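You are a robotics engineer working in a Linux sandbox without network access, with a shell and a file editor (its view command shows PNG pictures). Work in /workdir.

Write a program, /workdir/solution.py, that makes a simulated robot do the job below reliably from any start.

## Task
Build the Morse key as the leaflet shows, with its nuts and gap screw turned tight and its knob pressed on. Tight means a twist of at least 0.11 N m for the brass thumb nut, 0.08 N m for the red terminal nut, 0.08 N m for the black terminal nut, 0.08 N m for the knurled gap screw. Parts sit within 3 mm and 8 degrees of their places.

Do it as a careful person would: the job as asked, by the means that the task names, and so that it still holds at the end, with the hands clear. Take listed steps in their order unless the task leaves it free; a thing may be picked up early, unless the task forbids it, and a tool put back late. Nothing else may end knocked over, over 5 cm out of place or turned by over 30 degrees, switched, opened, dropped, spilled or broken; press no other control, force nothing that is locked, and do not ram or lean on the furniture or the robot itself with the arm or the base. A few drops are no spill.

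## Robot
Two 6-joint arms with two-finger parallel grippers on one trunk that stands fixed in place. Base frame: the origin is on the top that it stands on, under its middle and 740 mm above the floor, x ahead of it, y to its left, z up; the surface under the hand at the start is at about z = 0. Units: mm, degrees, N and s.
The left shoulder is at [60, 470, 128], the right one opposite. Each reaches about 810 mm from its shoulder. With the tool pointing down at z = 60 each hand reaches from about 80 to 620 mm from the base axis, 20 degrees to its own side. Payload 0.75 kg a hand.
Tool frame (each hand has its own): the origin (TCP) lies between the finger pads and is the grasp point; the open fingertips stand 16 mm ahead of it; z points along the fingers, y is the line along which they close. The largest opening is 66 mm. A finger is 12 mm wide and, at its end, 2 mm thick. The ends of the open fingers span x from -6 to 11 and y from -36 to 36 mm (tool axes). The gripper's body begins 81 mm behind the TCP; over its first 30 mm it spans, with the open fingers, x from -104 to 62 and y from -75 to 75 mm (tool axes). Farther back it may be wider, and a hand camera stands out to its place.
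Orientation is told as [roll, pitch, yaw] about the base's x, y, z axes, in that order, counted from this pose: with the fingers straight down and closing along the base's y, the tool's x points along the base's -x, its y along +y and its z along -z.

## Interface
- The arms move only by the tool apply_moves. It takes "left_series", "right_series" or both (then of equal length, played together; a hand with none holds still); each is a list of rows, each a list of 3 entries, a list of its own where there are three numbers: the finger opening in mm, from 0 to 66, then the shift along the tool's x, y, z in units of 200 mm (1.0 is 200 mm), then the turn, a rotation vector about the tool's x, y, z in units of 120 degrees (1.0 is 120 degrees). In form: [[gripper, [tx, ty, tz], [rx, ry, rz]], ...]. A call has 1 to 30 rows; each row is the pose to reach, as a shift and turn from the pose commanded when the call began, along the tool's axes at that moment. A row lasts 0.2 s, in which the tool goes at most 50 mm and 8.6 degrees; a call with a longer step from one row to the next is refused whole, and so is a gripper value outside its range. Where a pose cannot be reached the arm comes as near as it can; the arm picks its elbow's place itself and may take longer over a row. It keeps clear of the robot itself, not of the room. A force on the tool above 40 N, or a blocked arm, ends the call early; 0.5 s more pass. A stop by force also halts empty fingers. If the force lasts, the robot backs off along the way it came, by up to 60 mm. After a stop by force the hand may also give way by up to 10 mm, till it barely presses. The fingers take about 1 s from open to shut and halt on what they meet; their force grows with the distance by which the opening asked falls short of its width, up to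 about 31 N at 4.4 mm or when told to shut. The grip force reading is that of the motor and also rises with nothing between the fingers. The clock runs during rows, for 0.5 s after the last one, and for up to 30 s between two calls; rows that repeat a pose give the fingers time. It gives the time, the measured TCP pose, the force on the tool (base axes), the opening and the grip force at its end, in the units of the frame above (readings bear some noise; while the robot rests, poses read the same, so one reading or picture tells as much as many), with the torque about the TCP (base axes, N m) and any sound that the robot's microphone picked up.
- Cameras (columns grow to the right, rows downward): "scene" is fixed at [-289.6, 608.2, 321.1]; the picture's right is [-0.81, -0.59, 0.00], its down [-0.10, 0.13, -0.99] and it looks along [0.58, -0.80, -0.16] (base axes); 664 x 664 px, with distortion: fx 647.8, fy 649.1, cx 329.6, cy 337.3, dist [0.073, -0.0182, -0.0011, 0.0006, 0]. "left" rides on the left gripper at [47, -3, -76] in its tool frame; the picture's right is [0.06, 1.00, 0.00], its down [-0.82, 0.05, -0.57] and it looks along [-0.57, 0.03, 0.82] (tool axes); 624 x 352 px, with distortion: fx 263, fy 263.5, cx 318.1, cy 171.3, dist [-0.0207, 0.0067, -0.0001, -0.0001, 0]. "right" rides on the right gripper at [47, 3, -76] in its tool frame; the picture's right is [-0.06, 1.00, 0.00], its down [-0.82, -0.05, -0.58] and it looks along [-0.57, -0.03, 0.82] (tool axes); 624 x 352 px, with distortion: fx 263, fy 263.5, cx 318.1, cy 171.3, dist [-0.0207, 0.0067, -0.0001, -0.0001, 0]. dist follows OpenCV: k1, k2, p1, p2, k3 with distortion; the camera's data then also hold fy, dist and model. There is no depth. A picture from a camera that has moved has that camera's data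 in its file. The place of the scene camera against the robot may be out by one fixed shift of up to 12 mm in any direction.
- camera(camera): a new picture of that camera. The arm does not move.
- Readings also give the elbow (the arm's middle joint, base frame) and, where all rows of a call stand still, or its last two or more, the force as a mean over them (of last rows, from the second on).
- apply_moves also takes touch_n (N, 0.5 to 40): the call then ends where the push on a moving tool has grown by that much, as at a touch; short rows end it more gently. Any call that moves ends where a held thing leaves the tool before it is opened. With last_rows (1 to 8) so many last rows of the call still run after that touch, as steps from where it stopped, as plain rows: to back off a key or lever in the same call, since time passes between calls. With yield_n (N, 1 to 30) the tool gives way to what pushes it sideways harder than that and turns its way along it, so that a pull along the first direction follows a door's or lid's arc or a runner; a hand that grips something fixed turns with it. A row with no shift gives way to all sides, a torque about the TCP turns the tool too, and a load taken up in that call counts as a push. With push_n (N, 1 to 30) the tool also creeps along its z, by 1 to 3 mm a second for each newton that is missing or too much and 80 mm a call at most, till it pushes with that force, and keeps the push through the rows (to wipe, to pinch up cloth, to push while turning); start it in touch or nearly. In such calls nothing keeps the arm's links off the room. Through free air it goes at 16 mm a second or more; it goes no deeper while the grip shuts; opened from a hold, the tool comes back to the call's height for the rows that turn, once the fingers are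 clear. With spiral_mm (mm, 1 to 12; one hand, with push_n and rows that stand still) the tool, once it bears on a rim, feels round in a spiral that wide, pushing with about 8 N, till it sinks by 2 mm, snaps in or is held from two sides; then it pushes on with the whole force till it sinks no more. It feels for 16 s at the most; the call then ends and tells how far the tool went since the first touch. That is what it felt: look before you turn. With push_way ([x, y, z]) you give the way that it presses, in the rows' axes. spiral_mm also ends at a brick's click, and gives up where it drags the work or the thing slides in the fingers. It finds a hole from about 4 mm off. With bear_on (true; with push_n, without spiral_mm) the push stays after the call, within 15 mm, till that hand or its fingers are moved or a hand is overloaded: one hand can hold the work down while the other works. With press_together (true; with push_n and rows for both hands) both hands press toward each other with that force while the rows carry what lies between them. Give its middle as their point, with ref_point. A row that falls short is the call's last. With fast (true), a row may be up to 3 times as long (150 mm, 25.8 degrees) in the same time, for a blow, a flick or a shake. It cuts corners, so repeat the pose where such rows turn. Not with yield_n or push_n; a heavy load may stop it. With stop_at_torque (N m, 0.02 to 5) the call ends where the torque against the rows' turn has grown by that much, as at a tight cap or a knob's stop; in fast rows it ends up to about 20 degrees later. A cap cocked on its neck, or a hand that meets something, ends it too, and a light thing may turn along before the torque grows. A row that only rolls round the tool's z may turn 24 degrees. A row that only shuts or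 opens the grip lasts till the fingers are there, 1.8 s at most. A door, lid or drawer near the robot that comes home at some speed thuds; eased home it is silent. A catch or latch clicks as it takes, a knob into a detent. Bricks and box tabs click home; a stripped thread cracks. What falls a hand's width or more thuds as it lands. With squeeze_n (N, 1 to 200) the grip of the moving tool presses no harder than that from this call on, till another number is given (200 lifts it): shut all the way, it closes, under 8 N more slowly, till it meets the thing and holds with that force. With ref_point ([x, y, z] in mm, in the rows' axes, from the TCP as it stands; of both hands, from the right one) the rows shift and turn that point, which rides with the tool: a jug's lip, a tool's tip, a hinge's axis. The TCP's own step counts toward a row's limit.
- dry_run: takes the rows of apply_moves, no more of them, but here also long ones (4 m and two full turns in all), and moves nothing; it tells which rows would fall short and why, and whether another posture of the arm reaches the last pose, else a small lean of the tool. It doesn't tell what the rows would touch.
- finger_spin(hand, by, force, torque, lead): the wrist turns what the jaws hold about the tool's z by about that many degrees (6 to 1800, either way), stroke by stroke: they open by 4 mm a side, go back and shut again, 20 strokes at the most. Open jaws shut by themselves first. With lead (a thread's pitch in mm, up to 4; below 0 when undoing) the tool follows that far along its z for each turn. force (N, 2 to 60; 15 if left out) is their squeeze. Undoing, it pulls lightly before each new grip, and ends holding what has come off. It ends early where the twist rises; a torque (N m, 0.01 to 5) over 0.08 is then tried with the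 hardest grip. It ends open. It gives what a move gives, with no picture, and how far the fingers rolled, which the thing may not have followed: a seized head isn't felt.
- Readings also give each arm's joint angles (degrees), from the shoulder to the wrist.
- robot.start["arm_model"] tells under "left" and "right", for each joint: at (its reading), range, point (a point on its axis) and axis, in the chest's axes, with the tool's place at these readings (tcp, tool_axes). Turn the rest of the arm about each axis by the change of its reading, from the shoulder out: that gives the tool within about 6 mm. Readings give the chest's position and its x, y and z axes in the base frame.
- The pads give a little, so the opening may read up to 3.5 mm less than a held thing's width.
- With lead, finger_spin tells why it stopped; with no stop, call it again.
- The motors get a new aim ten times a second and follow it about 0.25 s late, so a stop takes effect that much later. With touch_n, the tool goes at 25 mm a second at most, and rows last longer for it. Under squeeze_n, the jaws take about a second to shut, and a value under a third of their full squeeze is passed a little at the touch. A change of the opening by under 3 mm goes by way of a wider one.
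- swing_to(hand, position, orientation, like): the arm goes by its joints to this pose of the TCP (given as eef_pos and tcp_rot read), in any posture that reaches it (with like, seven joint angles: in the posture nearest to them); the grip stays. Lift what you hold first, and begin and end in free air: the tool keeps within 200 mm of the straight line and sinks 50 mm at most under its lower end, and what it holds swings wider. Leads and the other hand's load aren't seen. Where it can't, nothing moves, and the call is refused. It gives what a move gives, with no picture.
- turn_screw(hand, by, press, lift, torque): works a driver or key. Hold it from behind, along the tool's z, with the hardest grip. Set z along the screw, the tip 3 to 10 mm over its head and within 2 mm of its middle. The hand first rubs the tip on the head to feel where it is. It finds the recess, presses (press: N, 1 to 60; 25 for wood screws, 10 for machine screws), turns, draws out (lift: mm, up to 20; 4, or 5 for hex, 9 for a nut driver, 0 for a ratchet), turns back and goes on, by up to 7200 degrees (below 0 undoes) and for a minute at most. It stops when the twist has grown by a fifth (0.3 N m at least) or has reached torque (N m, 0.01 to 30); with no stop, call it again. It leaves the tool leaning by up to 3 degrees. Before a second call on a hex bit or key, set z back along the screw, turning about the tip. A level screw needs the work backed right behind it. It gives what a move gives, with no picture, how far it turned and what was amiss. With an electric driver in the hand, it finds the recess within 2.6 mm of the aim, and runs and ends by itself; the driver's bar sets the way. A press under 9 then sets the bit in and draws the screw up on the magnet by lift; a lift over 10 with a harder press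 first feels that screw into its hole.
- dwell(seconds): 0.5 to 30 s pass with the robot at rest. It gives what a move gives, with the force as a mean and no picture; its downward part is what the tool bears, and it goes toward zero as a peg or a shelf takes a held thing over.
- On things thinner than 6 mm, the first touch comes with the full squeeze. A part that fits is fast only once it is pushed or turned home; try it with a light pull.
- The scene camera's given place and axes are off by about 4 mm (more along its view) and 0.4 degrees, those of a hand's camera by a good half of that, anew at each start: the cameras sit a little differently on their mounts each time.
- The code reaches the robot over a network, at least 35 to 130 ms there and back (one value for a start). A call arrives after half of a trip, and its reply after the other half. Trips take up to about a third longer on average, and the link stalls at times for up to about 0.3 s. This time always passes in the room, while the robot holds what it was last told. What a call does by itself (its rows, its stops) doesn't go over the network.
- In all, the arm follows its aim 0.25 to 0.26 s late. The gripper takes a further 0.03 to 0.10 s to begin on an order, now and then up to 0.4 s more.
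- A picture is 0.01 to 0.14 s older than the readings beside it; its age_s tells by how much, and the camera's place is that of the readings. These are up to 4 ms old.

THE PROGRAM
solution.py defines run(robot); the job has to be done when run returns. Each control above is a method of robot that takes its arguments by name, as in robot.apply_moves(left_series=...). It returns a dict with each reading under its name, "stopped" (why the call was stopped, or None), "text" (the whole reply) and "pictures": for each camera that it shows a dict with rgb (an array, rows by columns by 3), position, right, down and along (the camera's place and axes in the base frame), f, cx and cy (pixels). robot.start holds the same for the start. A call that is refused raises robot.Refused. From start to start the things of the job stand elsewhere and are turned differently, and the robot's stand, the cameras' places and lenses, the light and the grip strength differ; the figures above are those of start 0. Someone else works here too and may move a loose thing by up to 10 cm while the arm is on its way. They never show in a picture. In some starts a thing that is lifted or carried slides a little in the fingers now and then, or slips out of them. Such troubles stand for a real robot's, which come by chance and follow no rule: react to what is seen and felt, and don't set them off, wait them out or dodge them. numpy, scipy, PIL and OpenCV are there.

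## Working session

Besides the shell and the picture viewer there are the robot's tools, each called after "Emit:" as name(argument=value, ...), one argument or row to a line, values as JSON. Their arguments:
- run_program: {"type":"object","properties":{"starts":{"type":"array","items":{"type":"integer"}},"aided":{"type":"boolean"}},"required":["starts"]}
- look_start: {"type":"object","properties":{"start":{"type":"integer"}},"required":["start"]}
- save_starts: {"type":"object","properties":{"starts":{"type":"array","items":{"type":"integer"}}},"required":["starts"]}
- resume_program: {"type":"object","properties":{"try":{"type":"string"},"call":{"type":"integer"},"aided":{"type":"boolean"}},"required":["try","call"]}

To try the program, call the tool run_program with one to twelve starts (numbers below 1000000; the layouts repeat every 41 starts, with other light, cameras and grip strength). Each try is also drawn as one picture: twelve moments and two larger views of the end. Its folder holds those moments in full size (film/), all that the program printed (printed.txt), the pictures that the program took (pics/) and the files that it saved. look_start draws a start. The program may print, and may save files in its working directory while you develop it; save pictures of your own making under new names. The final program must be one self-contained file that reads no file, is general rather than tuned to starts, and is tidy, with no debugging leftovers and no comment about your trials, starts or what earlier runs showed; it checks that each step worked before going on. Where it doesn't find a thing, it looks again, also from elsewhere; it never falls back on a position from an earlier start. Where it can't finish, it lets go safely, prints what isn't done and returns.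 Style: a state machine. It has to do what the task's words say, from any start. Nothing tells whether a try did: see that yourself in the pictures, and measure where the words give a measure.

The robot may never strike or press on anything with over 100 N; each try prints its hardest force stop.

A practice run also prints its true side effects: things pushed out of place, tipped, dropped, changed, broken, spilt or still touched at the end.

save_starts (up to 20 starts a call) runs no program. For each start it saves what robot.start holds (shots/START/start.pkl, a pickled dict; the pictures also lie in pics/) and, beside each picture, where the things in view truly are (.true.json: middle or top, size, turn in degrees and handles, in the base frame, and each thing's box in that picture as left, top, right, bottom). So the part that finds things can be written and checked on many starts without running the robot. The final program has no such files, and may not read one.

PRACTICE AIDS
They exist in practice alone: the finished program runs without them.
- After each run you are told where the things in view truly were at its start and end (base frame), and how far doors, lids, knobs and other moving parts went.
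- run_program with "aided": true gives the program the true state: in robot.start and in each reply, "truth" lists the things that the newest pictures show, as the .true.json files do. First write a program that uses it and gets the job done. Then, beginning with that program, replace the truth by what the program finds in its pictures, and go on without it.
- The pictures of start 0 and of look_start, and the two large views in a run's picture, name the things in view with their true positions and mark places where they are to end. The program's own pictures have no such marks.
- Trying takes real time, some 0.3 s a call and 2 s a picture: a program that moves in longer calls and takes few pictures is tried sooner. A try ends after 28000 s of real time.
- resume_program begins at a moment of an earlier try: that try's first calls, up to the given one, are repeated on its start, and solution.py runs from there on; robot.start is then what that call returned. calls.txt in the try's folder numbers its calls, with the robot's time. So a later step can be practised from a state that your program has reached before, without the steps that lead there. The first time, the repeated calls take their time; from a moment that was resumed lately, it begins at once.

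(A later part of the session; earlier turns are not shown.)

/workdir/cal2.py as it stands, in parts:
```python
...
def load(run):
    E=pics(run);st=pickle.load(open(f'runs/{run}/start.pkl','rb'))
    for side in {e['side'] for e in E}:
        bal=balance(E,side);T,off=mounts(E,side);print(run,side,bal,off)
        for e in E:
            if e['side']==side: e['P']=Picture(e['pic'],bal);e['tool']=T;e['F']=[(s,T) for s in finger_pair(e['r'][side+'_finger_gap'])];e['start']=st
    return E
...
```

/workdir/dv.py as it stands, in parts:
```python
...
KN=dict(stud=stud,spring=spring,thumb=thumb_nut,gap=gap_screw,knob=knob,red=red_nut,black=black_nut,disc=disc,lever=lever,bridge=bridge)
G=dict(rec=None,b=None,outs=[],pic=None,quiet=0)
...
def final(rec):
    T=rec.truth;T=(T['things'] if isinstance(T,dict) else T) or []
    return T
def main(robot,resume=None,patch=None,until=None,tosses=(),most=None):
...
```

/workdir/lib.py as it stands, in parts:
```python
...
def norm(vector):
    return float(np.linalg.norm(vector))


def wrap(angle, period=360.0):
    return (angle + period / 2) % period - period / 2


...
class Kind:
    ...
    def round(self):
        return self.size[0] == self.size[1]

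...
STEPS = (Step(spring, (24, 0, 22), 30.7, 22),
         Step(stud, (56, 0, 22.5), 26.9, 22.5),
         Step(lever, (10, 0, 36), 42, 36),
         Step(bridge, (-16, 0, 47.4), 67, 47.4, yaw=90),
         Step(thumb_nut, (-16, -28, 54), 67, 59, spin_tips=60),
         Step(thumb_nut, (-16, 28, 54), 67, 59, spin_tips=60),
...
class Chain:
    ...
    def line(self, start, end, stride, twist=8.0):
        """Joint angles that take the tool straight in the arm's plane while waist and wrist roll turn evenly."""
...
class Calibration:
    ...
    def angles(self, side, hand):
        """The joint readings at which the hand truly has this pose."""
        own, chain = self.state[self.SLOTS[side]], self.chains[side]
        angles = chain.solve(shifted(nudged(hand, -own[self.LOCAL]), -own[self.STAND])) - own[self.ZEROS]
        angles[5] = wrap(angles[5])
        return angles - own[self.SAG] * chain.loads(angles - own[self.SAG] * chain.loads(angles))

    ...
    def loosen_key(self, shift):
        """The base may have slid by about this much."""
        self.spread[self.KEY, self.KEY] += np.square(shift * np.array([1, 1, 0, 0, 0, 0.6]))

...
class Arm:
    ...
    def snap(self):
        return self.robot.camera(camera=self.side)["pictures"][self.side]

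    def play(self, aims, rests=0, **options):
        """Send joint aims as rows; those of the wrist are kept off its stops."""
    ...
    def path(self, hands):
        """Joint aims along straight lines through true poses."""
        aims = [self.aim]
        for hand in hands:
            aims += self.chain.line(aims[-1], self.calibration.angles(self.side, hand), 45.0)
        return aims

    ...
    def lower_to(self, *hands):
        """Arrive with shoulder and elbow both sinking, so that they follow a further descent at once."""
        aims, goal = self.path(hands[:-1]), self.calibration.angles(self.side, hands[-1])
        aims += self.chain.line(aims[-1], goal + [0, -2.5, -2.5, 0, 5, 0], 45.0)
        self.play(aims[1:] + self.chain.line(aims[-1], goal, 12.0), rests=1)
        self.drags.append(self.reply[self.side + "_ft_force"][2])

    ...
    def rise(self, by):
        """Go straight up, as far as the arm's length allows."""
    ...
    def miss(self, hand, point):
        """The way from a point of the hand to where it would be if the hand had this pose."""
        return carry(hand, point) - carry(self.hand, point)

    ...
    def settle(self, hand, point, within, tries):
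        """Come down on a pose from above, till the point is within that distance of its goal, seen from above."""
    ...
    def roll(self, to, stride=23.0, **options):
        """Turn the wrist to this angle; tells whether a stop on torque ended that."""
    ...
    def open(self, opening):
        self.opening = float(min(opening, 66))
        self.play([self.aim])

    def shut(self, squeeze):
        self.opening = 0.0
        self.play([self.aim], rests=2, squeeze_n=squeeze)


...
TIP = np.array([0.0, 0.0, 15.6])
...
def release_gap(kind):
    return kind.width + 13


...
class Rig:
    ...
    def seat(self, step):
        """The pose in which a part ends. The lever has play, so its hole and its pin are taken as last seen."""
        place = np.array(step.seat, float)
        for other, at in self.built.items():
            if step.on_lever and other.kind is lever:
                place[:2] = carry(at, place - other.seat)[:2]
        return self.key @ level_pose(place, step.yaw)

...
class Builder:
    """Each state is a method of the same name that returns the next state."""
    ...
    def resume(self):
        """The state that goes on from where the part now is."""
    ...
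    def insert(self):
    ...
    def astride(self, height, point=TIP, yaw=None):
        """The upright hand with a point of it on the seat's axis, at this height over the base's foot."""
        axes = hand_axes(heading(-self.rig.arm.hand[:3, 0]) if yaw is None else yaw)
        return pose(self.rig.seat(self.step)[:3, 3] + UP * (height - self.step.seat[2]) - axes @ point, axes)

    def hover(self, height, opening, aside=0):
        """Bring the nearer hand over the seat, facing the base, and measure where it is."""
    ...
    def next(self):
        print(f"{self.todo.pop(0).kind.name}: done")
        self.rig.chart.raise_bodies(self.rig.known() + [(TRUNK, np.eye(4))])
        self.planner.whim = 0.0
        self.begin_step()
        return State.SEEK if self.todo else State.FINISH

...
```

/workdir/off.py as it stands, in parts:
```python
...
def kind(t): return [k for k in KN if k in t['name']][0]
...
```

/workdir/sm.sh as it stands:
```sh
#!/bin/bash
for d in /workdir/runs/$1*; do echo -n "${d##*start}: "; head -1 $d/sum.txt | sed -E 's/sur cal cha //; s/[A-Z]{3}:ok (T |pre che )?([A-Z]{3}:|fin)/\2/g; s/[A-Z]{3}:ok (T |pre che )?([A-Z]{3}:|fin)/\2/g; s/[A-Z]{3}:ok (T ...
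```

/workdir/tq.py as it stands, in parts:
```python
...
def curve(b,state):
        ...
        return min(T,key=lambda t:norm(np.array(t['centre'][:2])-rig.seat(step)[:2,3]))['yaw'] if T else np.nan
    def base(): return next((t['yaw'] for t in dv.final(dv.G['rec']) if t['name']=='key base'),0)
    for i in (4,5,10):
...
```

```bash
cd /workdir; grep -l -i crack runs/*/log.txt | head; for s in 310 307 299; do echo == $s; grep -E "roll|TIGHTEN" runs/042_start$s/log.txt | sed -E 's/.*\] roll 0.08 stop False at [-0-9]+ gap ([0-9.]+) Tz ([-0-9.]+) tips.*/\2/; s/.*\] roll ([0-9.]+) stop (True|False) at ([-0-9]+) gap ([0-9.]+) Tz ([-0-9.]+) tips.*/[\1 \2 @\3 \5]/; s/^\[.*\] t=[0-9]+ (.*): TIGHTEN/\n\1:/' | tr '\n' ' ' | sed -E 's/  /\n/g' | cut -c1-260; echo; done
```

```text
== 310
 brass thumb nut: 0.01 0.03 -0.01 0.02 [0.08 True @-91 -0.01] [0.15 False @29 0.03] 0.11 0.0 0.02 [0.08 True @9 -0.08] [0.15 True @-18 -0.17]
brass thumb nut: -0.03 0.03 0.0 0.07 0.01 0.04 -0.01 [0.08 True @-42 -0.19] [0.15 True @-31 -0.06]
gap screw: 0.05 0.0 0.07 0.04 -0.01 0.04 0.0 [0.08 True @-104 -0.18] [0.15 True @-26 -0.05]
black terminal nut: 0.0 0.02 0.03 0.06 0.05 0.02 0.04 [0.08 True @-75 -0.08] [0.15 True @-16 -0.07]
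red terminal nut: 0.05 0.04 0.02 0.01 0.04 0.05 0.07 [0.08 True @-92 -0.09] [0.15 True @-23 -0.18] 

== 307
 brass thumb nut: [0.08 True @40 -0.06] [0.15 False @29 0.06] 0.02 0.05 0.02 0.0 0.0 0.03 0.01 [0.08 True @-89 -0.02] [0.15 True @-2 -0.02]
brass thumb nut: 0.0 [0.08 True @109 -0.05] [0.15 False @30 0.0] 0.03 0.01 0.02 0.02 0.04
brass thumb nut: [0.08 True @136 -0.14] [0.15 True @-29 -0.01]
gap screw: 0.02 0.02 0.02 -0.02 0.05 -0.01 -0.01 [0.08 True @-99 -0.15] [0.15 True @-3 0.0]
black terminal nut: 0.02 -0.04 0.05 0.02 0.04 0.04 0.02 [0.08 True @-50 -0.12] [0.15 True @-7 -0.15]
red terminal nut: -0.05 0.01 -0.05 -0.03 -0.05 0.01 -0.06 [0.08 True @-25 -0.14] [0.15 True @-16 -0.08] 

== 299
 brass thumb nut: 0.0 0.04 0.01 -0.02 0.02 0.02 -0.01 [0.08 True @-12 -0.11] [0.15 True @-10 -0.01]
brass thumb nut: 0.02 [0.08 True @-83 -0.11] [0.15 False @30 0.02] 0.02 0.08 0.01 0.01 0.02 0.04 [0.08 True @56 -0.1] [0.15 True @-24 -0.08]
gap screw: 0.03 0.0 0.02 0.01 -0.01 -0.04 -0.01 [0.08 True @-90 -0.08] [0.15 True @-19 -0.05]
black terminal nut: 0.02 0.0 -0.05 0.01 0.05 -0.01 0.0 [0.08 True @-88 -0.12] [0.15 True @-14 -0.07]
red terminal nut: [0.08 True @-67 -0.03] [0.15 False @30 0.01] 0.04 0.0 0.02 0.05 0.04 -0.03 -0.03 [0.08 True @-25 -0.05] [0.15 True @-28 -0.15] 
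```

```bash
cd /workdir; cat src/25_models.py | cut -c1-130; python3 - <<'E'
import pickle
L=pickle.load(open('runs/042_start310/log.pkl','rb'))
print(type(L),len(L))
for i in range(256,285):
    n,a,r=L[i]
    print(i,n,{k:v for k,v in a.items() if 'series' not in k}, [len(v) for k,v in a.items() if 'series' in k], r.get('left_wrist_torque'), r.get('left_finger_gap'), r.get('left_grasp_force'), r.get('right_wrist_torque'), r.get('right_finger_gap'), r.get('right_grasp_force'))
E
```

```text
def finger_pair(gap):
    """Both fingers in the tool's frame: the two wedges that end in the tips, and all that they hide."""
    def level(xs, ys, z, side):
        return [(x, side * (y + gap / 2), z) for x in xs for y in ys]

    wedges, roots = [], []
    for side in (-1, 1):
        knee = level((-16.4, 17.9), (3.9, 15.0), -26, side)
        wedges.append(Solid(level((-1.5, 8.3), (-0.2, 1.75), 15.6, side) + knee, FINGER, False))
        roots.append(Solid(knee + level((-20.8, 20.7), (4.5, 19), -38, side), FINGER, False))
        roots.append(Solid(level((-19.8, 19.7), (4.5, 18), -35, side) + level((-22.8, 25.2), (5, 21), -43, side)
                           + level((-26.8, 27.2), (6, 22), -62, side), FINGER, False))
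    return Shape(*wedges), Shape(*roots)


def base_shape():
    """The key's base; x runs from the terminals to the contact ring, z up from the board."""
    solids = [block((-100, 100), (-46, 46), (2.9, 22), BLACK, 3.7, 3.5),
              rod(10.5, 22, 23.7, RED, (-84, -32), creases=False),
              rod(4.8, 22, 28.7, BRASS, (-52, 0), sides=16),
              post(3.0, 22, 30.7, BRASS, (24, 0)),
              turned([(9.75, 22), (9.75, 25.9), (8.75, 26.9)], BRASS, (56, 0), creases=False)]
    for side in (-1, 1):
        solids += [block((-28, -4), sorted((9 * side, 36.9 * side)), (22, 47.4), BRASS),
                   post(2.35, 47.4, 67, BRASS, (-16, 28 * side)),
                   rod(6.95, 23.7, 27.5, BRASS, (-84, 32 * side), sides=6, axes=turn([0, 0, 30])),
                   post(2.5, 27.5, 39.8, BRASS, (-84, 32 * side))]
    return Shape(*solids)


BOARD_TOP, BOARD_RIM = 9.0, 4.0
TRUNK = Shape(rod(52, 0, 55, BLACK), rod(38, 0, 100, BLACK), rod(28, 0, 500, BLACK))
BASE = base_shape()
PLATE = BASE.solids[0]
SPRING = Shape(rod(6.25, 0, 13.6, BLUE, creases=False))
STUD = Shape(rod(6.5, 0, 11, MIRROR, creases=False), rod(2.5, 11, 13, STEEL, sides=12, creases=False),
             mark(6.5, 11, STEEL), mark(6.5, 0, STEEL))
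LEVER = Shape(block((-73, 72.7), (-6.1, 6.1), (0, 10), BRASS, 3.5),
              block((-31.6, -20.4), (-8.2, 8.2), (0, 10.02), BRASS, creases=False),
              rod(2.5, -17.4, 17.4, STEEL, (-26, 0, 9), sides=12, axes=turn([90, 0, 0]), creases=False),
              block((-28.3, -23.7), (-8.2, 8.2), (10, 10.1), STEEL, creases=False),
              post(3.0, 10, 26.2, STEEL, (61, 0)), mark(2.8, 10, at=(-62, 0)))
BRIDGE = Shape(block((-38, 38), (-12, 12), (0, 6.5), BRASS, 5), mark(2.9, 6.5, at=(28, 0)), mark(2.9, 6.5, at=(-28, 0)))
THUMB_NUT = Shape(rod(7.1, 0, 3.5, MIRROR, creases=False), rod(9.3, 3.5, 13.5, MIRROR, creases=False),
                  mark(9.3, 13.5, BRASS), mark(3.2, 13.55),
                  mark(9.3, 3.5, BRASS), mark(7.1, 0, BRASS), mark(3.2, -0.05))
GAP_SCREW = Shape(rod(2.5, 0, 18, MIRROR, sides=12, creases=False), rod(4, 18, 21, MIRROR, sides=12, creases=False),
                  rod(8.7, 21, 31.8, MIRROR, creases=False), mark(8.7, 31.8, STEEL), mark(8.7, 21, STEEL))
DISC = Shape(rod(22, 0, 3.8, BLACK, sides=36, creases=False))
KNOB = Shape(rod(8.8, 0, 15.3, BLACK, creases=False),
             turned([(13.5, 15.3), (14.5, 20.8), (14.5, 21.9), (12, 25.5), (3, 28)], BLACK, creases=False))
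KNOB_HEIGHT = KNOB.points[:, 2].max()
BLACK_NUT, RED_NUT = (Shape(turned([(8.95, 0), (8.95, 12.4), (7.4, 16.8)], stuff, creases=False), mark(3.0, 0))
                      for stuff in (BLACK, RED))
<class 'list'> 987
256 camera {'camera': 'right'} [] None None None None None None
257 apply_moves {} [15] [0.05, 0.05, 0.0] 65.7 0.1 [-0.34, 0.08, 0.0] 31.2 0.0
258 camera {'camera': 'right'} [] None None None None None None
259 apply_moves {} [11] [0.01, 0.05, -0.02] 65.7 0.1 [-0.26, 0.16, 0.01] 31.2 0.1
260 apply_moves {} [5] [0.04, 0.02, -0.04] 65.7 0.0 [-0.31, 0.09, 0.03] 31.2 0.2
261 apply_moves {} [3] [0.06, -0.02, 0.0] 65.7 0.0 [-0.14, 0.18, 0.02] 31.2 0.0
262 apply_moves {} [1] [-0.02, 0.01, -0.05] 65.7 0.0 [-0.2, 0.21, 0.01] 31.2 0.0
263 apply_moves {} [1] [0.01, -0.02, -0.04] 65.7 0.0 [-0.2, 0.25, -0.01] 31.2 0.0
264 apply_moves {} [1] [0.02, -0.01, -0.02] 65.7 0.1 [-0.25, 0.19, 0.0] 31.2 0.0
265 apply_moves {} [1] [0.0, 0.01, -0.02] 65.7 0.0 [-0.13, 0.16, 0.0] 31.2 0.0
266 apply_moves {} [1] [-0.01, 0.02, -0.03] 65.7 0.0 [0.0, 0.14, 0.01] 31.2 0.1
267 apply_moves {} [1] [0.02, 0.06, 0.01] 65.7 0.2 [-0.27, 0.11, 0.01] 31.2 0.1
268 apply_moves {} [1] [0.03, 0.04, -0.02] 65.7 0.0 [0.21, -0.05, -0.02] 31.2 0.2
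269 apply_moves {'squeeze_n': 200} [3] [0.02, 0.0, -0.05] 65.7 0.0 [-0.17, -0.02, 0.02] 18.0 33.1
270 apply_moves {'stop_at_torque': 0.08} [14] [0.03, 0.03, 0.01] 65.7 0.0 [-0.2, 0.19, 0.01] 18.0 32.4
271 apply_moves {} [1] [-0.01, 0.03, -0.01] 65.7 0.0 [0.05, 0.05, 0.0] 30.2 0.0
272 apply_moves {} [5] [0.02, -0.01, -0.02] 65.7 0.0 [0.22, -0.18, -0.01] 30.2 0.1
273 apply_moves {} [14] [-0.01, -0.02, -0.03] 65.7 0.1 [0.12, -0.19, 0.03] 30.2 0.0
274 apply_moves {} [5] [-0.01, 0.0, -0.03] 65.7 0.0 [-0.23, 0.2, 0.03] 30.2 0.0
275 apply_moves {} [3] [0.04, 0.0, -0.01] 65.7 0.1 [-0.23, 0.22, 0.01] 30.2 0.1
276 apply_moves {} [1] [0.04, 0.0, -0.02] 65.7 0.1 [-0.22, 0.22, 0.01] 30.2 0.0
277 apply_moves {} [1] [0.04, 0.01, 0.04] 65.7 0.0 [-0.22, 0.15, 0.01] 30.2 0.1
278 apply_moves {} [1] [0.01, -0.01, 0.03] 65.7 0.0 [-0.26, 0.19, 0.05] 30.2 0.0
279 apply_moves {} [1] [0.03, 0.0, -0.03] 65.7 0.2 [-0.22, 0.22, 0.06] 30.2 0.1
280 apply_moves {'squeeze_n': 200} [3] [0.01, -0.02, -0.02] 65.7 0.0 [0.0, -0.16, 0.02] 16.6 33.1
281 apply_moves {'stop_at_torque': 0.08} [14] [0.04, -0.06, 0.01] 65.7 0.1 [-0.23, 0.08, 0.03] 16.5 32.9
282 apply_moves {} [1] [-0.01, 0.01, -0.02] 65.7 0.1 [-0.29, 0.1, 0.02] 30.6 0.0
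283 apply_moves {} [14] [0.01, 0.0, 0.02] 65.7 0.0 [0.2, -0.12, 0.0] 30.6 0.1
284 apply_moves {} [1] [0.05, -0.04, 0.0] 65.7 0.0 [0.23, -0.08, -0.02] 30.6 0.0
```

```bash
cd /workdir; cat >> tq.py <<'E'
def install_curves(which=(4,6,9)):
    old=Builder.tighten
    def tighten(b):
        step=b.step
        if STEPS.index(step) not in which or b.misses or b.setbacks>5 or getattr(b,'curved',None) is step: return old(b)
        b.curved=step;rig=b.rig
        def tru():
            arm.snap();A=dv.final(dv.G['rec']);T=[t for t in A if any(k in t['name'] and K is step.kind for k,K in dv.KN.items()) and 'morse' not in t['name']]
            B=next((t for t in A if t['name']=='key base'),None)
            t=min(T,key=lambda t:norm(np.array(t['centre'][:2])-rig.seat(step)[:2,3])) if T else None
            return (t['yaw'] if t else np.nan, t['centre'][2] if t else np.nan, B and (*B['centre'][:2],B['yaw']))
        op=release_gap(step.kind);arm=b.hover(step.spin_tips+40,op);S=dict(y=tru()[0],tot=0.)
        def total(exp):
            y,z,B=tru();d=wrap(S['y']-y-exp)+exp;S['y']=y;S['tot']+=d;return S['tot'],z,B
        def grip(at):
            for _ in range(4):
                too_high=-arm.miss(b.astride(step.spin_tips),TIP)[2]
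                if too_high<-3: arm.rise(25)
                arm.roll(at)
                if not -3<=too_high<12:
                    arm.lower_to(b.astride(step.spin_tips+14));arm.settle(b.astride(step.spin_tips+3),TIP,1.0,4)
                arm.settle(b.astride(step.spin_tips),TIP,.7,5)
                if arm.miss(b.astride(step.spin_tips),TIP)[2]<=4: break
            arm.shut(200);print('TQ grip',arm.gap,arm.reply[arm.side+'_grasp_force'],total(0))
        def ticks(by,n,until):
            same=0
            for k in range(n):
                T=[];L=[];a0=arm.angles[5];t0=S['tot']
                for j in range(5):
                    arm.play([arm.aim+[0,0,0,0,0,by/5]]);T.append(arm.reply[arm.side+'_wrist_torque'][2]);L.append(arm.aim[5]-arm.angles[5])
                tot,z,B=total(0)
                print('TQC',STEPS.index(step),by,f'{arm.angles[5]:.1f} {tot:.0f} {np.mean(T):.3f} {np.max(np.abs(T)):.2f} {np.mean(L):.2f} {arm.gap} {z} {B}')
                same=same+1 if abs(tot-t0)<.35*abs(by) else 0
                if until and same>=4: return True
        print('TQ ===',step.kind.name)
        for k in range(7):
            grip(-150);to=150 if k<6 else 30;arm.roll(to);print('TQ stroke',k,total(to+150))
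            if k==6: ticks(10,12,True)
            arm.open(op)
        grip(-150)
        ticks(10,26,True)
        if step.kind is thumb_nut:
            arm.play([np.append(arm.aim[:5],arm.angles[5])]);arm.open(op);grip(120);ticks(-10,20,False);ticks(10,23,True)
        arm.play([np.append(arm.aim[:5],arm.angles[5])]);arm.open(op);print('TQ end',total(0));arm.rise(50)
        b.fastened=True;rig.calibration.loosen_key(3)
        return b.resume()
    Builder.tighten=tighten
E
cat > solution.py <<'E'
import sys;sys.path.insert(0,'/workdir')
import dv,tq
def run(robot):
    tq.install_curves()
    dv.main(robot)
E
python3 -c "import tq; tq.install_curves()"
```

```text
(no output)
```

Emit:
run_program(
  starts=[314,315,316,307],
  aided=true,
)

```text
start 314: the program ran to its end; ended at 2010 s after 1758 calls; force stops 0; side effects: none; picture: runs/046_start314/film.png
truly, at the start (base frame, mm): contact stud middle [275.0, 212.0, 16.0], turned -145.0 degrees; coil spring middle [250.0, -170.0, 16.0], turned 54.0 degrees; key lever middle [484.0, -64.0, 32.0], turned -90.0 degrees; bearing bridge middle [419.0, 126.0, 22.0], turned -90.0 degrees; finger disc middle [444.0, -239.0, 21.0], turned -90.0 degrees; brass thumb nut middle [165.0, 5.0, 7.0], turned 149.0 degrees; brass thumb nut middle [202.0, 135.0, 7.0], turned -78.0 degrees; knurled gap screw middle [247.0, -238.0, 25.0], turned -1.0 degrees; key knob middle [319.0, -208.0, 23.0], turned -15.0 degrees; red terminal nut middle [395.0, -190.0, 18.0], turned 105.0 degrees; black terminal nut middle [352.0, -326.0, 18.0], turned 131.0 degrees; key base middle [349.0, -60.0, 43.0], turned -90.0 degrees; green work board middle [374.0, -64.0, 14.0], turned -90.0 degrees; green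 t-shirt middle [328.0, -518.0, 42.0]; morse key leaflet middle [665.0, -65.0, 133.0], turned -88.0 degrees; orange t-shirt middle [278.0, 398.0, 51.0]
truly, at the end (base frame, mm): contact stud middle [350.0, -118.0, 38.0], turned 64.0 degrees; key lever middle [350.0, -71.0, 58.0], turned -89.0 degrees; bearing bridge middle [350.0, -46.0, 60.0], turned 1.0 degrees; finger disc middle [350.0, -131.0, 57.0], turned 164.0 degrees; brass thumb nut middle [378.0, -46.0, 70.0], turned 94.0 degrees; brass thumb nut middle [322.0, -46.0, 70.0], turned -168.0 degrees; knurled gap screw middle [349.0, -10.0, 55.0], turned 161.0 degrees; key knob middle [350.0, -132.0, 73.0], turned -91.0 degrees; red terminal nut middle [318.0, 22.0, 46.0], turned 125.0 degrees; black terminal nut middle [382.0, 22.0, 46.0], turned -137.0 degrees; orange t-shirt middle [278.0, 398.0, 51.0]; green t-shirt middle [328.0, -518.0, 42.0]; folded blue t-shirt middle [583.0, 387.0, 29.0], turned -89.0 degrees; folded blue t-shirt middle [588.0, 393.0, 10.0], turned -91.0 degrees; key base middle [350.0, -62.0, 43.0], turned -90.0 degrees; green work board middle [375.0, -65.0, 14.0], turned -90.0 degrees
left 0

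start 315: the program ran to its end; ended at 1672 s after 1523 calls; force stops 0; side effects: none; picture: runs/046_start315/film.png
truly, at the start (base frame, mm): contact stud middle [171.0, 36.0, 7.0], turned 99.0 degrees; coil spring middle [456.0, 132.0, 16.0], turned -51.0 degrees; key lever middle [484.0, -64.0, 32.0], turned -90.0 degrees; bearing bridge middle [419.0, 126.0, 22.0], turned -90.0 degrees; finger disc middle [444.0, -239.0, 21.0], turned -90.0 degrees; brass thumb nut middle [509.0, 123.0, 16.0], turned -61.0 degrees; brass thumb nut middle [230.0, 125.0, 16.0], turned -76.0 degrees; knurled gap screw middle [455.0, 78.0, 25.0], turned -175.0 degrees; key knob middle [529.0, -279.0, 23.0], turned -152.0 degrees; red terminal nut middle [312.0, -323.0, 18.0], turned -49.0 degrees; black terminal nut middle [276.0, -35.0, 18.0], turned 143.0 degrees; key base middle [349.0, -60.0, 43.0], turned -90.0 degrees; green work board middle [374.0, -64.0, 14.0], turned -90.0 degrees; green t-shirt middle [328.0, -518.0, 42.0]; orange t-shirt middle [278.0, 398.0, 51.0]; morse key leaflet middle [670.0, -78.0, 133.0], turned -90.0 degrees
truly, at the end (base frame, mm): contact stud middle [351.0, -117.0, 38.0], turned -55.0 degrees; key lever middle [350.0, -70.0, 58.0], turned -91.0 degrees; bearing bridge middle [351.0, -45.0, 60.0], turned -1.0 degrees; finger disc middle [349.0, -131.0, 57.0], turned 164.0 degrees; brass thumb nut middle [378.0, -45.0, 70.0], turned -121.0 degrees; brass thumb nut middle [322.0, -45.0, 70.0], turned -68.0 degrees; knurled gap screw middle [351.0, -9.0, 55.0], turned 143.0 degrees; key knob middle [350.0, -131.0, 73.0], turned 118.0 degrees; red terminal nut middle [318.0, 23.0, 46.0], turned -157.0 degrees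; black terminal nut middle [382.0, 23.0, 46.0], turned -6.0 degrees; orange t-shirt middle [278.0, 398.0, 51.0]; green t-shirt middle [328.0, -518.0, 42.0]; folded blue t-shirt middle [583.0, 387.0, 29.0], turned -89.0 degrees; key base middle [350.0, -61.0, 43.0], turned -90.0 degrees; green work board middle [375.0, -64.0, 14.0], turned -90.0 degrees
left 0

start 316: the program ran to its end; ended at 1786 s after 1657 calls; force stops 0; side effects: none; picture: runs/046_start316/film.png
truly, at the start (base frame, mm): contact stud middle [220.0, -10.0, 16.0], turned -30.0 degrees; coil spring middle [225.0, -162.0, 16.0], turned 131.0 degrees; key lever middle [484.0, -64.0, 32.0], turned -90.0 degrees; bearing bridge middle [419.0, 126.0, 22.0], turned -90.0 degrees; finger disc middle [444.0, -239.0, 21.0], turned -90.0 degrees; brass thumb nut middle [276.0, 175.0, 16.0], turned 87.0 degrees; brass thumb nut middle [263.0, -160.0, 16.0], turned 158.0 degrees; knurled gap screw middle [178.0, -48.0, 16.0], turned -64.0 degrees; key knob middle [229.0, -84.0, 23.0], turned 95.0 degrees; red terminal nut middle [495.0, -253.0, 18.0], turned -166.0 degrees; black terminal nut middle [278.0, -302.0, 18.0], turned 8.0 degrees; orange t-shirt middle [278.0, 398.0, 51.0]; folded blue t-shirt middle [583.0, 387.0, 29.0], turned -89.0 degrees; folded blue t-shirt middle [588.0, 393.0, 10.0], turned -91.0 degrees; grey caddy middle [319.0, 688.0, 21.0], turned -90.0 degrees; green t-shirt middle [328.0, -518.0, 42.0]
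truly, at the end (base frame, mm): contact stud middle [351.0, -114.0, 38.0], turned 149.0 degrees; key lever middle [351.0, -67.0, 58.0], turned -92.0 degrees; bearing bridge middle [352.0, -42.0, 60.0], turned 0.0 degrees; finger disc middle [349.0, -128.0, 57.0], turned 161.0 degrees; brass thumb nut middle [380.0, -42.0, 70.0], turned 178.0 degrees; brass thumb nut middle [324.0, -41.0, 70.0], turned 76.0 degrees; knurled gap screw middle [353.0, -6.0, 55.0], turned -33.0 degrees; key knob middle [349.0, -128.0, 73.0], turned -93.0 degrees; red terminal nut middle [321.0, 27.0, 46.0], turned -100.0 degrees; black terminal nut middle [385.0, 26.0, 46.0], turned -158.0 degrees; orange t-shirt middle [278.0, 398.0, 51.0]; green t-shirt middle [328.0, -518.0, 42.0]; folded blue t-shirt middle [583.0, 387.0, 29.0], turned -89.0 degrees; folded blue t-shirt middle [588.0, 393.0, 10.0], turned -91.0 degrees; key base middle [352.0, -58.0, 43.0], turned -91.0 degrees; green work board middle [376.0, -63.0, 14.0], turned -90.0 degrees
left 0

start 307: the program ran to its end; ended at 1952 s after 1804 calls; force stops 0; side effects: none; picture: runs/046_start307/film.png
truly, at the start (base frame, mm): contact stud middle [233.0, 27.0, 16.0], turned -164.0 degrees; coil spring middle [490.0, 92.0, 16.0], turned -19.0 degrees; key lever middle [484.0, -64.0, 32.0], turned -90.0 degrees; bearing bridge middle [419.0, 126.0, 22.0], turned -90.0 degrees; finger disc middle [444.0, -239.0, 21.0], turned -90.0 degrees; brass thumb nut middle [320.0, 163.0, 16.0], turned -74.0 degrees; brass thumb nut middle [109.0, 184.0, 7.0], turned 93.0 degrees; knurled gap screw middle [227.0, -142.0, 25.0], turned 109.0 degrees; key knob middle [168.0, -75.0, 14.0], turned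 93.0 degrees; red terminal nut middle [387.0, -237.0, 18.0], turned -166.0 degrees; black terminal nut middle [215.0, -223.0, 18.0], turned 112.0 degrees; key base middle [349.0, -60.0, 43.0], turned -90.0 degrees; green work board middle [374.0, -64.0, 14.0], turned -90.0 degrees; morse key leaflet middle [653.0, -36.0, 133.0], turned -92.0 degrees; green t-shirt middle [328.0, -518.0, 42.0]; orange t-shirt middle [278.0, 398.0, 51.0]
truly, at the end (base frame, mm): contact stud middle [349.0, -117.0, 38.0], turned 32.0 degrees; coil spring middle [349.0, -86.0, 38.0], turned -22.0 degrees; key lever middle [349.0, -71.0, 58.0], turned -89.0 degrees; bearing bridge middle [348.0, -46.0, 60.0], turned -1.0 degrees; finger disc middle [350.0, -131.0, 57.0], turned 162.0 degrees; brass thumb nut middle [320.0, -46.0, 70.0], turned -31.0 degrees; brass thumb nut middle [376.0, -45.0, 70.0], turned 131.0 degrees; knurled gap screw middle [348.0, -10.0, 55.0], turned -82.0 degrees; key knob middle [350.0, -131.0, 74.0], turned -177.0 degrees; red terminal nut middle [315.0, 22.0, 46.0], turned 128.0 degrees; black terminal nut middle [379.0, 23.0, 46.0], turned 83.0 degrees; orange t-shirt middle [278.0, 398.0, 51.0]; green t-shirt middle [328.0, -518.0, 42.0]; folded blue t-shirt middle [583.0, 387.0, 29.0], turned -89.0 degrees; folded blue t-shirt middle [588.0, 393.0, 10.0], turned -91.0 degrees; key base middle [348.0, -62.0, 43.0], turned -89.0 degrees
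left 0
```

```bash
cd /workdir; W=400 ./sm.sh 046; for s in 314 315 316 307; do echo == $s; grep -E "^TQ (grip|stroke|===|end)" runs/046_start$s/log.txt | sed -E 's/TQ grip ([0-9.]+) ([0-9.]+) \(([-0-9.na]+),.*/g\2@\3/; s/TQ stroke [0-9] \(([-0-9.na]+), ([0-9.na]+),.*/s\1/; s/TQ end (.*)/end \1\n/; s/TQ === //; s/\.0\b//g' | tr '\n' ' ' | sed 's/  /\n/g' | cut -c1-330; done
cat > tqp.py <<'E'
import sys,glob,numpy as np,cv2
runs=sorted(glob.glob(f'runs/{sys.argv[1]}_start*'))
im=np.full((260*len(runs),1500,3),255,np.uint8)
for r,d in enumerate(runs):
    rows=[l.split()[1:9] for l in open(d+'/log.txt') if l.startswith('TQC')]
    A=np.array(rows,float)
    for c,(st,x0,w) in enumerate(((4,0,700),(6,720,380),(9,1110,380))):
        B=A[A[:,0]==st]
        if not len(B): continue
        hi=np.nanmax(B[:,3])+20;lo=hi-(350 if st==4 else 190)
        X=lambda a:int(x0+(a-lo)/(hi-lo)*w);Y=lambda t:int(r*260+250-abs(t)*520)
        for t in (0,.1,.2,.3,.4): cv2.line(im,(x0,Y(t)),(x0+w,Y(t)),(200,200,200));cv2.putText(im,str(t),(x0,Y(t)-2),0,.4,(0,0,0))
        for a in range(int(lo//50+1)*50,int(hi),50): cv2.line(im,(X(a),Y(0)),(X(a),Y(.45)),(220,220,220));cv2.putText(im,str(a),(X(a),Y(0)+9),0,.35,(0,0,0))
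        for b in B:
            if np.isfinite(b[3]) and b[3]>lo: cv2.circle(im,(X(b[3]),Y(b[4])),3,(0,0,255) if b[1]>0 else (255,0,0),-1)
        cv2.putText(im,f'{d[-3:]} step {st}',(x0+40,r*260+20),0,.5,(0,0,0))
cv2.imwrite('pics/tq.png',im)
E
python3 tqp.py 046
```

```text
307: ok BRA:see sur cha see see see gra see see gra gra ok T fin  t=1952 cpu=105 left 0
  781:NP|813:NP|815:NP|820:it is gone|823:NP|830:it is gone
314: ok CON:see gra set ok GAP:see gra ins ins che T fin  t=2010 cpu=92 left 0
  1012:it didn't go in
315: ok BRA:ok tig rec che T fin  t=1672 cpu=88 left 0
  527:stopped in row 1 (right hand): the held thing 
316: ok GAP:see gra ins ins che T fin  t=1786 cpu=88 left 0
  914:it didn't go in
== 314
brass thumb nut g22.6@0 s297 g23.5@297 s597 g23.1@595 s882 g23@881 s1181 g23@1177 s1467 g23.1@1467 s1772 g22.6@1771 s1950 g22.8@2066 g23.2@2199 end (2196, 70, (350, -60, -90))
gap screw g23.1@0 s300 g23@300 s600 g23.3@600 s902 g22.3@901 s1202 g22.6@1201 s1501 g23.1@1501 s1801 g23.5@1801 s1981 g23.3@2102 end (2160, 55, (349, -61, -90))
black terminal nut g22.3@0 s299 g22.8@298 s596 g22.9@596 s898 g22.9@894 s1193 g23.2@1189 s1488 g22.9@1487 s1787 g22.7@1786 s1963 g23.1@2069 end (2162, 46, (350, -61, -90))
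== 315
brass thumb nut g33.1@-2 s297 g33.3@295 s594 g32.8@594 s893 g32.7@892 s1180 g33.2@1180 s1481 g32.8@1479 s1764 g32.6@1764 s1943 g33@2066 gap screw g32.4@0 s300 g32.7@300 s599 g33.2@599 s898 g32.7@898 s1197 g33.4@1197 s1496 g32.8@1494 s1794 g33@1793 s1972 g32.8@2085 end (2178, 55, (350, -60, -90))
black terminal nut g32.7@1 s299 g33.1@298 s596 g32.7@596 s897 g32.3@896 s1193 g33.5@1195 s1496 g32.8@1495 s1796 g33.6@1796 s1974 g33@2081 end (2219, 46, (350, -60, -90))
== 316
brass thumb nut g28@0 s287 g28.3@287 s586 g28.3@584 s872 g28@872 s1171 g28.2@1166 s1455 g27.9@1454 s1754 g28.1@1753 s1922 g28.1@2045 g28.1@2211 end (2213, 70, (351, -57, -90))
gap screw g27.5@0 s299 g28.1@298 s598 g27.8@597 s898 g28.1@897 s1198 g27.6@1197 s1499 g27.7@1498 s1798 g27.7@1798 s1978 g28.2@2098 end (2161, 55, (351, -57, -90))
black terminal nut g28@-1 s297 g27.9@297 s598 g28@598 s893 g28@894 s1196 g27.8@1195 s1495 g27.6@1494 s1783 g28.2@1783 s1965 g28@2096 end (2160, 46, (351, -57, -91))
== 307
brass thumb nut g21.5@0 s300 g20.9@300 s599 g20.8@595 s889 g21.2@888 s1188 g21.4@1187 s1472 g21@1472 s1779 g21.3@1777 s1957 g20.9@2076 g21.1@2212 end (2244, 70, (348, -61, -89))
gap screw g20.5@0 s300 g20.8@299 s598 g20.9@598 s898 g21@898 s1196 g20.6@1196 s1495 g20.8@1495 s1786 g21.1@1786 s1965 g20.8@2083 end (2164, 55, (348, -61, -89))
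black terminal nut g21.3@0 s298 g20.8@297 s596 g21.7@595 s894 g20.6@890 s1181 g20.9@1181 s1481 g21.2@1480 s1774 g21.2@1772 s1952 g20.9@2079 end (2176, 46, (348, -61, -89))
```

View /workdir/pics/tq.png

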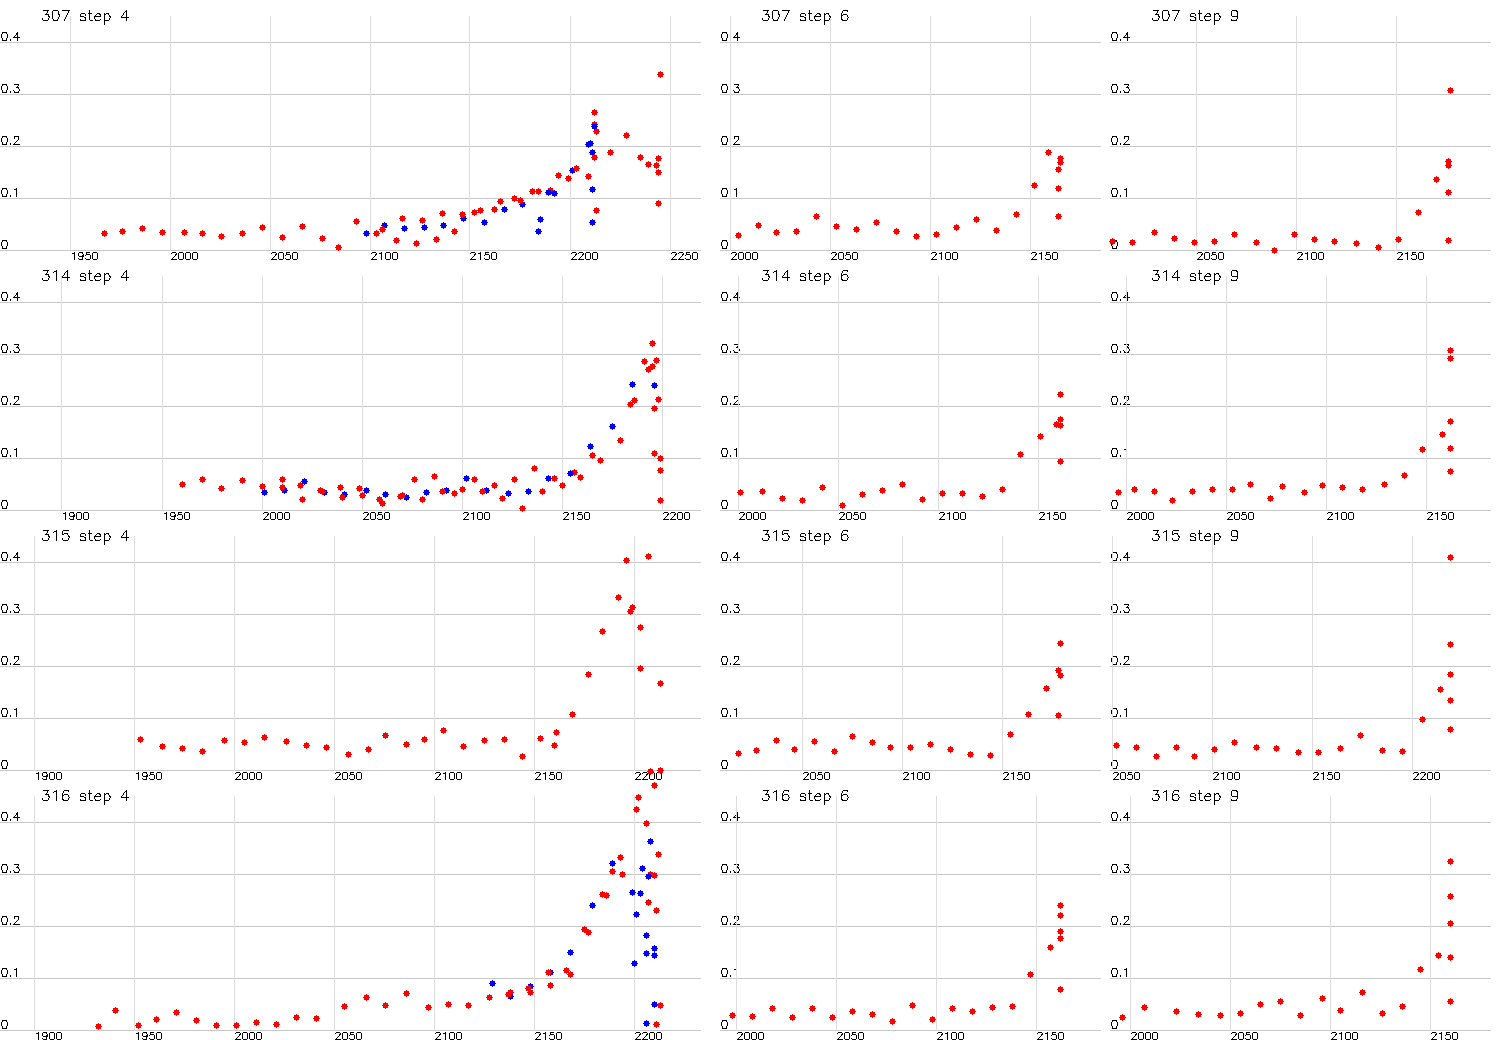

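```bash
cd /workdir; grep -h "##" runs/046_start*/log.txt | sort | uniq -c; for s in 307 314; do echo == $s; for st in 4 6 9; do grep "^TQC $st " runs/046_start$s/log.txt | awk '$5>2130 {printf "%s%d:%.2f/%.2f/%.1f ", ($3>0?"+":"-"), $5-2100, $6,$7,$8} END {print ""}' | sed 's/0\././g' | cut -c1-1100; done; done
python3 - <<'E'
import numpy as np
for s in (307,314,315,316):
    A=np.array([l.split()[1:9] for l in open(f'runs/046_start{s}/log.txt') if l.startswith('TQC')],float)
    for st in (4,6,9):
        B=A[(A[:,0]==st)&(A[:,1]>0)];p=np.polyfit(B[:,6],B[:,4],1);print(s,st,p.round(3),np.std(np.polyval(p,B[:,6])-B[:,4]).round(3), 'free',np.median(B[B[:,3]<2100][:,[4,6]],0))
E
```

```text
      4   ## heard: snap
== 307
+33:.02/.05/.3 +42:.04/.07/.3 +52:.07/.09/.4 +62:.08/.09/.5 +72:.10/.14/.6 +81:.11/.14/.7 +90:.11/.15/.8 +99:.14/.16/.8 +109:.14/.16/.9 +112:.24/.28/1.3 +112:.26/.35/1.5 +113:.23/.32/1.4 +113:.08/.11/.7 -112:-.24/.26/-1.6 -111:-.19/.21/-1.3 -111:-.12/.17/-1.0 -111:-.05/.09/-.6 -110:-.20/.26/-1.6 -109:-.20/.25/-1.7 -101:-.15/.16/-1.2 -92:-.11/.12/-1.2 -89:-.11/.13/-1.0 -85:-.06/.09/-.7 -84:-.04/.11/-.5 -76:-.09/.12/-.9 -67:-.08/.11/-.8 -57:-.05/.07/-.7 -47:-.06/.11/-.7 -37:-.05/.07/-.6 +36:.07/.11/.5 +46:.07/.08/.5 +55:.08/.14/.5 +65:.09/.12/.6 +75:.10/.11/.6 +84:.11/.14/.8 +94:.14/.18/.9 +103:.16/.17/1.1 +112:.18/.24/1.1 +120:.19/.20/1.2 +128:.22/.24/1.3 +135:.18/.20/1.3 +139:.16/.21/1.1 +143:.16/.24/1.2 +144:.18/.32/1.1 +144:.15/.19/1.1 +145:.34/.44/2.0 +144:.09/.25/.7 
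+33:.04/.06/.4 +43:.07/.09/.5 +52:.12/.16/.9 +59:.19/.21/1.2 +65:.18/.19/1.4 +64:.15/.19/1.1 +64:.06/.08/.7 +65:.17/.22/1.2 +64:.12/.17/1.0 
+41:.00/.02/.0 +51:.02/.05/-.0 +61:.07/.09/.5 +70:.14/.17/.8 +76:.17/.18/1.1 +76:.11/.17/.6 +76:.02/.07/.1 +76:.16/.26/1.0 +77:.31/.34/1.6 
== 314
+36:.08/.11/.4 +46:.06/.09/.3 +56:.07/.09/.5 +65:.10/.12/.5 +75:.16/.21/.9 +84:.20/.25/1.3 +91:.29/.32/1.8 +95:.32/.36/2.0 +97:.29/.32/1.8 +98:.21/.28/1.3 +99:.10/.28/.5 +99:.08/.15/.7 -96:-.24/.31/-1.9 -85:-.24/.28/-1.8 -75:-.16/.18/-1.2 -64:-.12/.14/-.9 -54:-.07/.09/-.8 -43:-.06/.09/-.6 -33:-.04/.06/-.5 +40:.04/.07/.2 +50:.05/.06/.3 +59:.06/.09/.4 +69:.10/.16/.6 +79:.13/.19/.9 +86:.21/.25/1.4 +93:.27/.32/1.8 +95:.28/.29/1.7 +96:.20/.23/1.2 +96:.11/.19/.5 
+32:.04/.06/.4 +41:.11/.13/.7 +51:.14/.19/1.0 +59:.16/.19/1.3 +61:.17/.20/1.1 +61:.09/.11/.7 +61:.22/.26/1.5 +61:.16/.23/1.1 
+39:.07/.13/.8 +48:.12/.15/1.1 +58:.15/.18/1.3 +62:.17/.21/1.4 +62:.12/.16/1.1 +62:.07/.18/.8 +62:.31/.35/2.3 +62:.29/.30/2.1 
307 4 [ 0.163 -0.008] 0.016 free [0.033 0.195]
307 6 [ 0.163 -0.032] 0.014 free [0.036 0.44 ]
307 9 [ 0.176 -0.003] 0.016 free [0.017 0.175]
314 4 [0.157 0.002] 0.013 free [0.04  0.265]
314 6 [ 0.156 -0.016] 0.014 free [0.034 0.28 ]
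314 9 [ 0.161 -0.057] 0.013 free [0.036 0.57 ]
315 4 [ 0.166 -0.   ] 0.018 free [0.05 0.29]
315 6 [ 0.159 -0.02 ] 0.013 free [0.04 0.4 ]
315 9 [ 0.156 -0.054] 0.017 free [0.036 0.67 ]
316 4 [ 0.166 -0.024] 0.016 free [0.022 0.26 ]
316 6 [ 0.166 -0.025] 0.017 free [0.028 0.37 ]
316 9 [ 0.155 -0.04 ] 0.015 free [0.031 0.51 ]
```

```bash
cd /workdir; cat ed.py | head -30; grep -n "def line" -A10 src/40_chain.py; grep -n "stride\|\.roll(" src/*.py | cut -c1-160
```

```text
import glob
def sub(old,new,n=1):
    hits=[f for f in sorted(glob.glob('/workdir/src/*.py'))+['/workdir/dv.py'] if old in open(f).read()]
    assert len(hits)==1,(hits,old[:70]);t=open(hits[0]).read();assert n is None or t.count(old)==n,(t.count(old),old[:70]);open(hits[0],'w').write(t.replace(old,new))
def func(file,name,new,indent='    '):
    "replace a whole def (with decorators kept) by new text"
    f=glob.glob(f'/workdir/src/{file}*.py')[0];L=open(f).read().split('\n');a=[i for i,l in enumerate(L) if l.startswith(f'{indent}def {name}(')];assert len(a)==1,(name,a);a=a[0];b=a+1
    while b<len(L) and (not L[b].strip() or L[b].startswith(indent+' ')): b+=1
    while not L[b-1].strip(): b-=1
    if not new.strip(): b+=1
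    L[a:b]=new.strip('\n').split('\n') if new.strip() else [];open(f,'w').write('\n'.join(L))
68:    def line(self, start, end, stride, twist=8.0):
69-        """Joint angles that take the tool straight in the arm's plane while waist and wrist roll turn evenly."""
70-        first, last = (self.tool(angles * [0, 1, 1, 1, 1, 0]) for angles in (start, end))
71-        count = 1
72-        while True:
73-            steps = []
74-            for share in np.arange(1, count + 1) / count:
75-                blend = first + share * (last - first)
76-                angles = self.solve(pose(blend[:3, 3], swing(first[:3, 2], unit(blend[:3, 2])) @ first[:3, :3]))
77-                steps.append(angles * [1, 1, 1, 1, 1, 0] + (start + share * (end - start)) * [1, 0, 0, 0, 0, 1])
78-            tools = [self.tool(angles) for angles in [start] + steps]
src/40_chain.py:68:    def line(self, start, end, stride, twist=8.0):
src/40_chain.py:80:            excess = max(max(norm(change[:3]) / stride, norm(change[3:]) / twist) for change in changes)
src/45_arm.py:160:    def bear_down(self, hand, point, force, stride, play=0.0):
src/45_arm.py:167:            sinking = np.linalg.solve(self.slopes(point), [0, 0, -min(stride, left + 1), 0, 0, 0])
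src/45_arm.py:181:    def roll(self, to, stride=23.0, **options):
src/45_arm.py:183:        posture, count = self.aim[:5], int(abs(to - self.aim[5]) / stride) + 1
src/70_machine.py:398:        top = self.astride(step.slides_to + KNOB_HEIGHT, THUMB)
src/70_machine.py:458:    def astride(self, height, point=TIP, yaw=None):
src/70_machine.py:468:        rig.travel(arm.over(self.astride(height, yaw=heading(rig.key[:3, 3] - place) + aside), 0), opening)
src/70_machine.py:477:            too_high = -arm.miss(self.astride(step.spin_tips), TIP)[2]
src/70_machine.py:480:            arm.roll(-30 if snug else -150)
src/70_machine.py:482:                arm.lower_to(self.astride(step.spin_tips + 14))
src/70_machine.py:483:                arm.settle(self.astride(step.spin_tips + 3), TIP, 1.0, 4)
src/70_machine.py:484:            arm.settle(self.astride(step.spin_tips), TIP, 0.7, 5)
src/70_machine.py:485:            if arm.miss(self.astride(step.spin_tips), TIP)[2] > 4:
src/70_machine.py:492:            self.fastened = snug and arm.roll(30, 3.0, stop_at_torque=self.TIGHT)
src/70_machine.py:495:            snug = arm.roll(150, stop_at_torque=self.SNUG)
```

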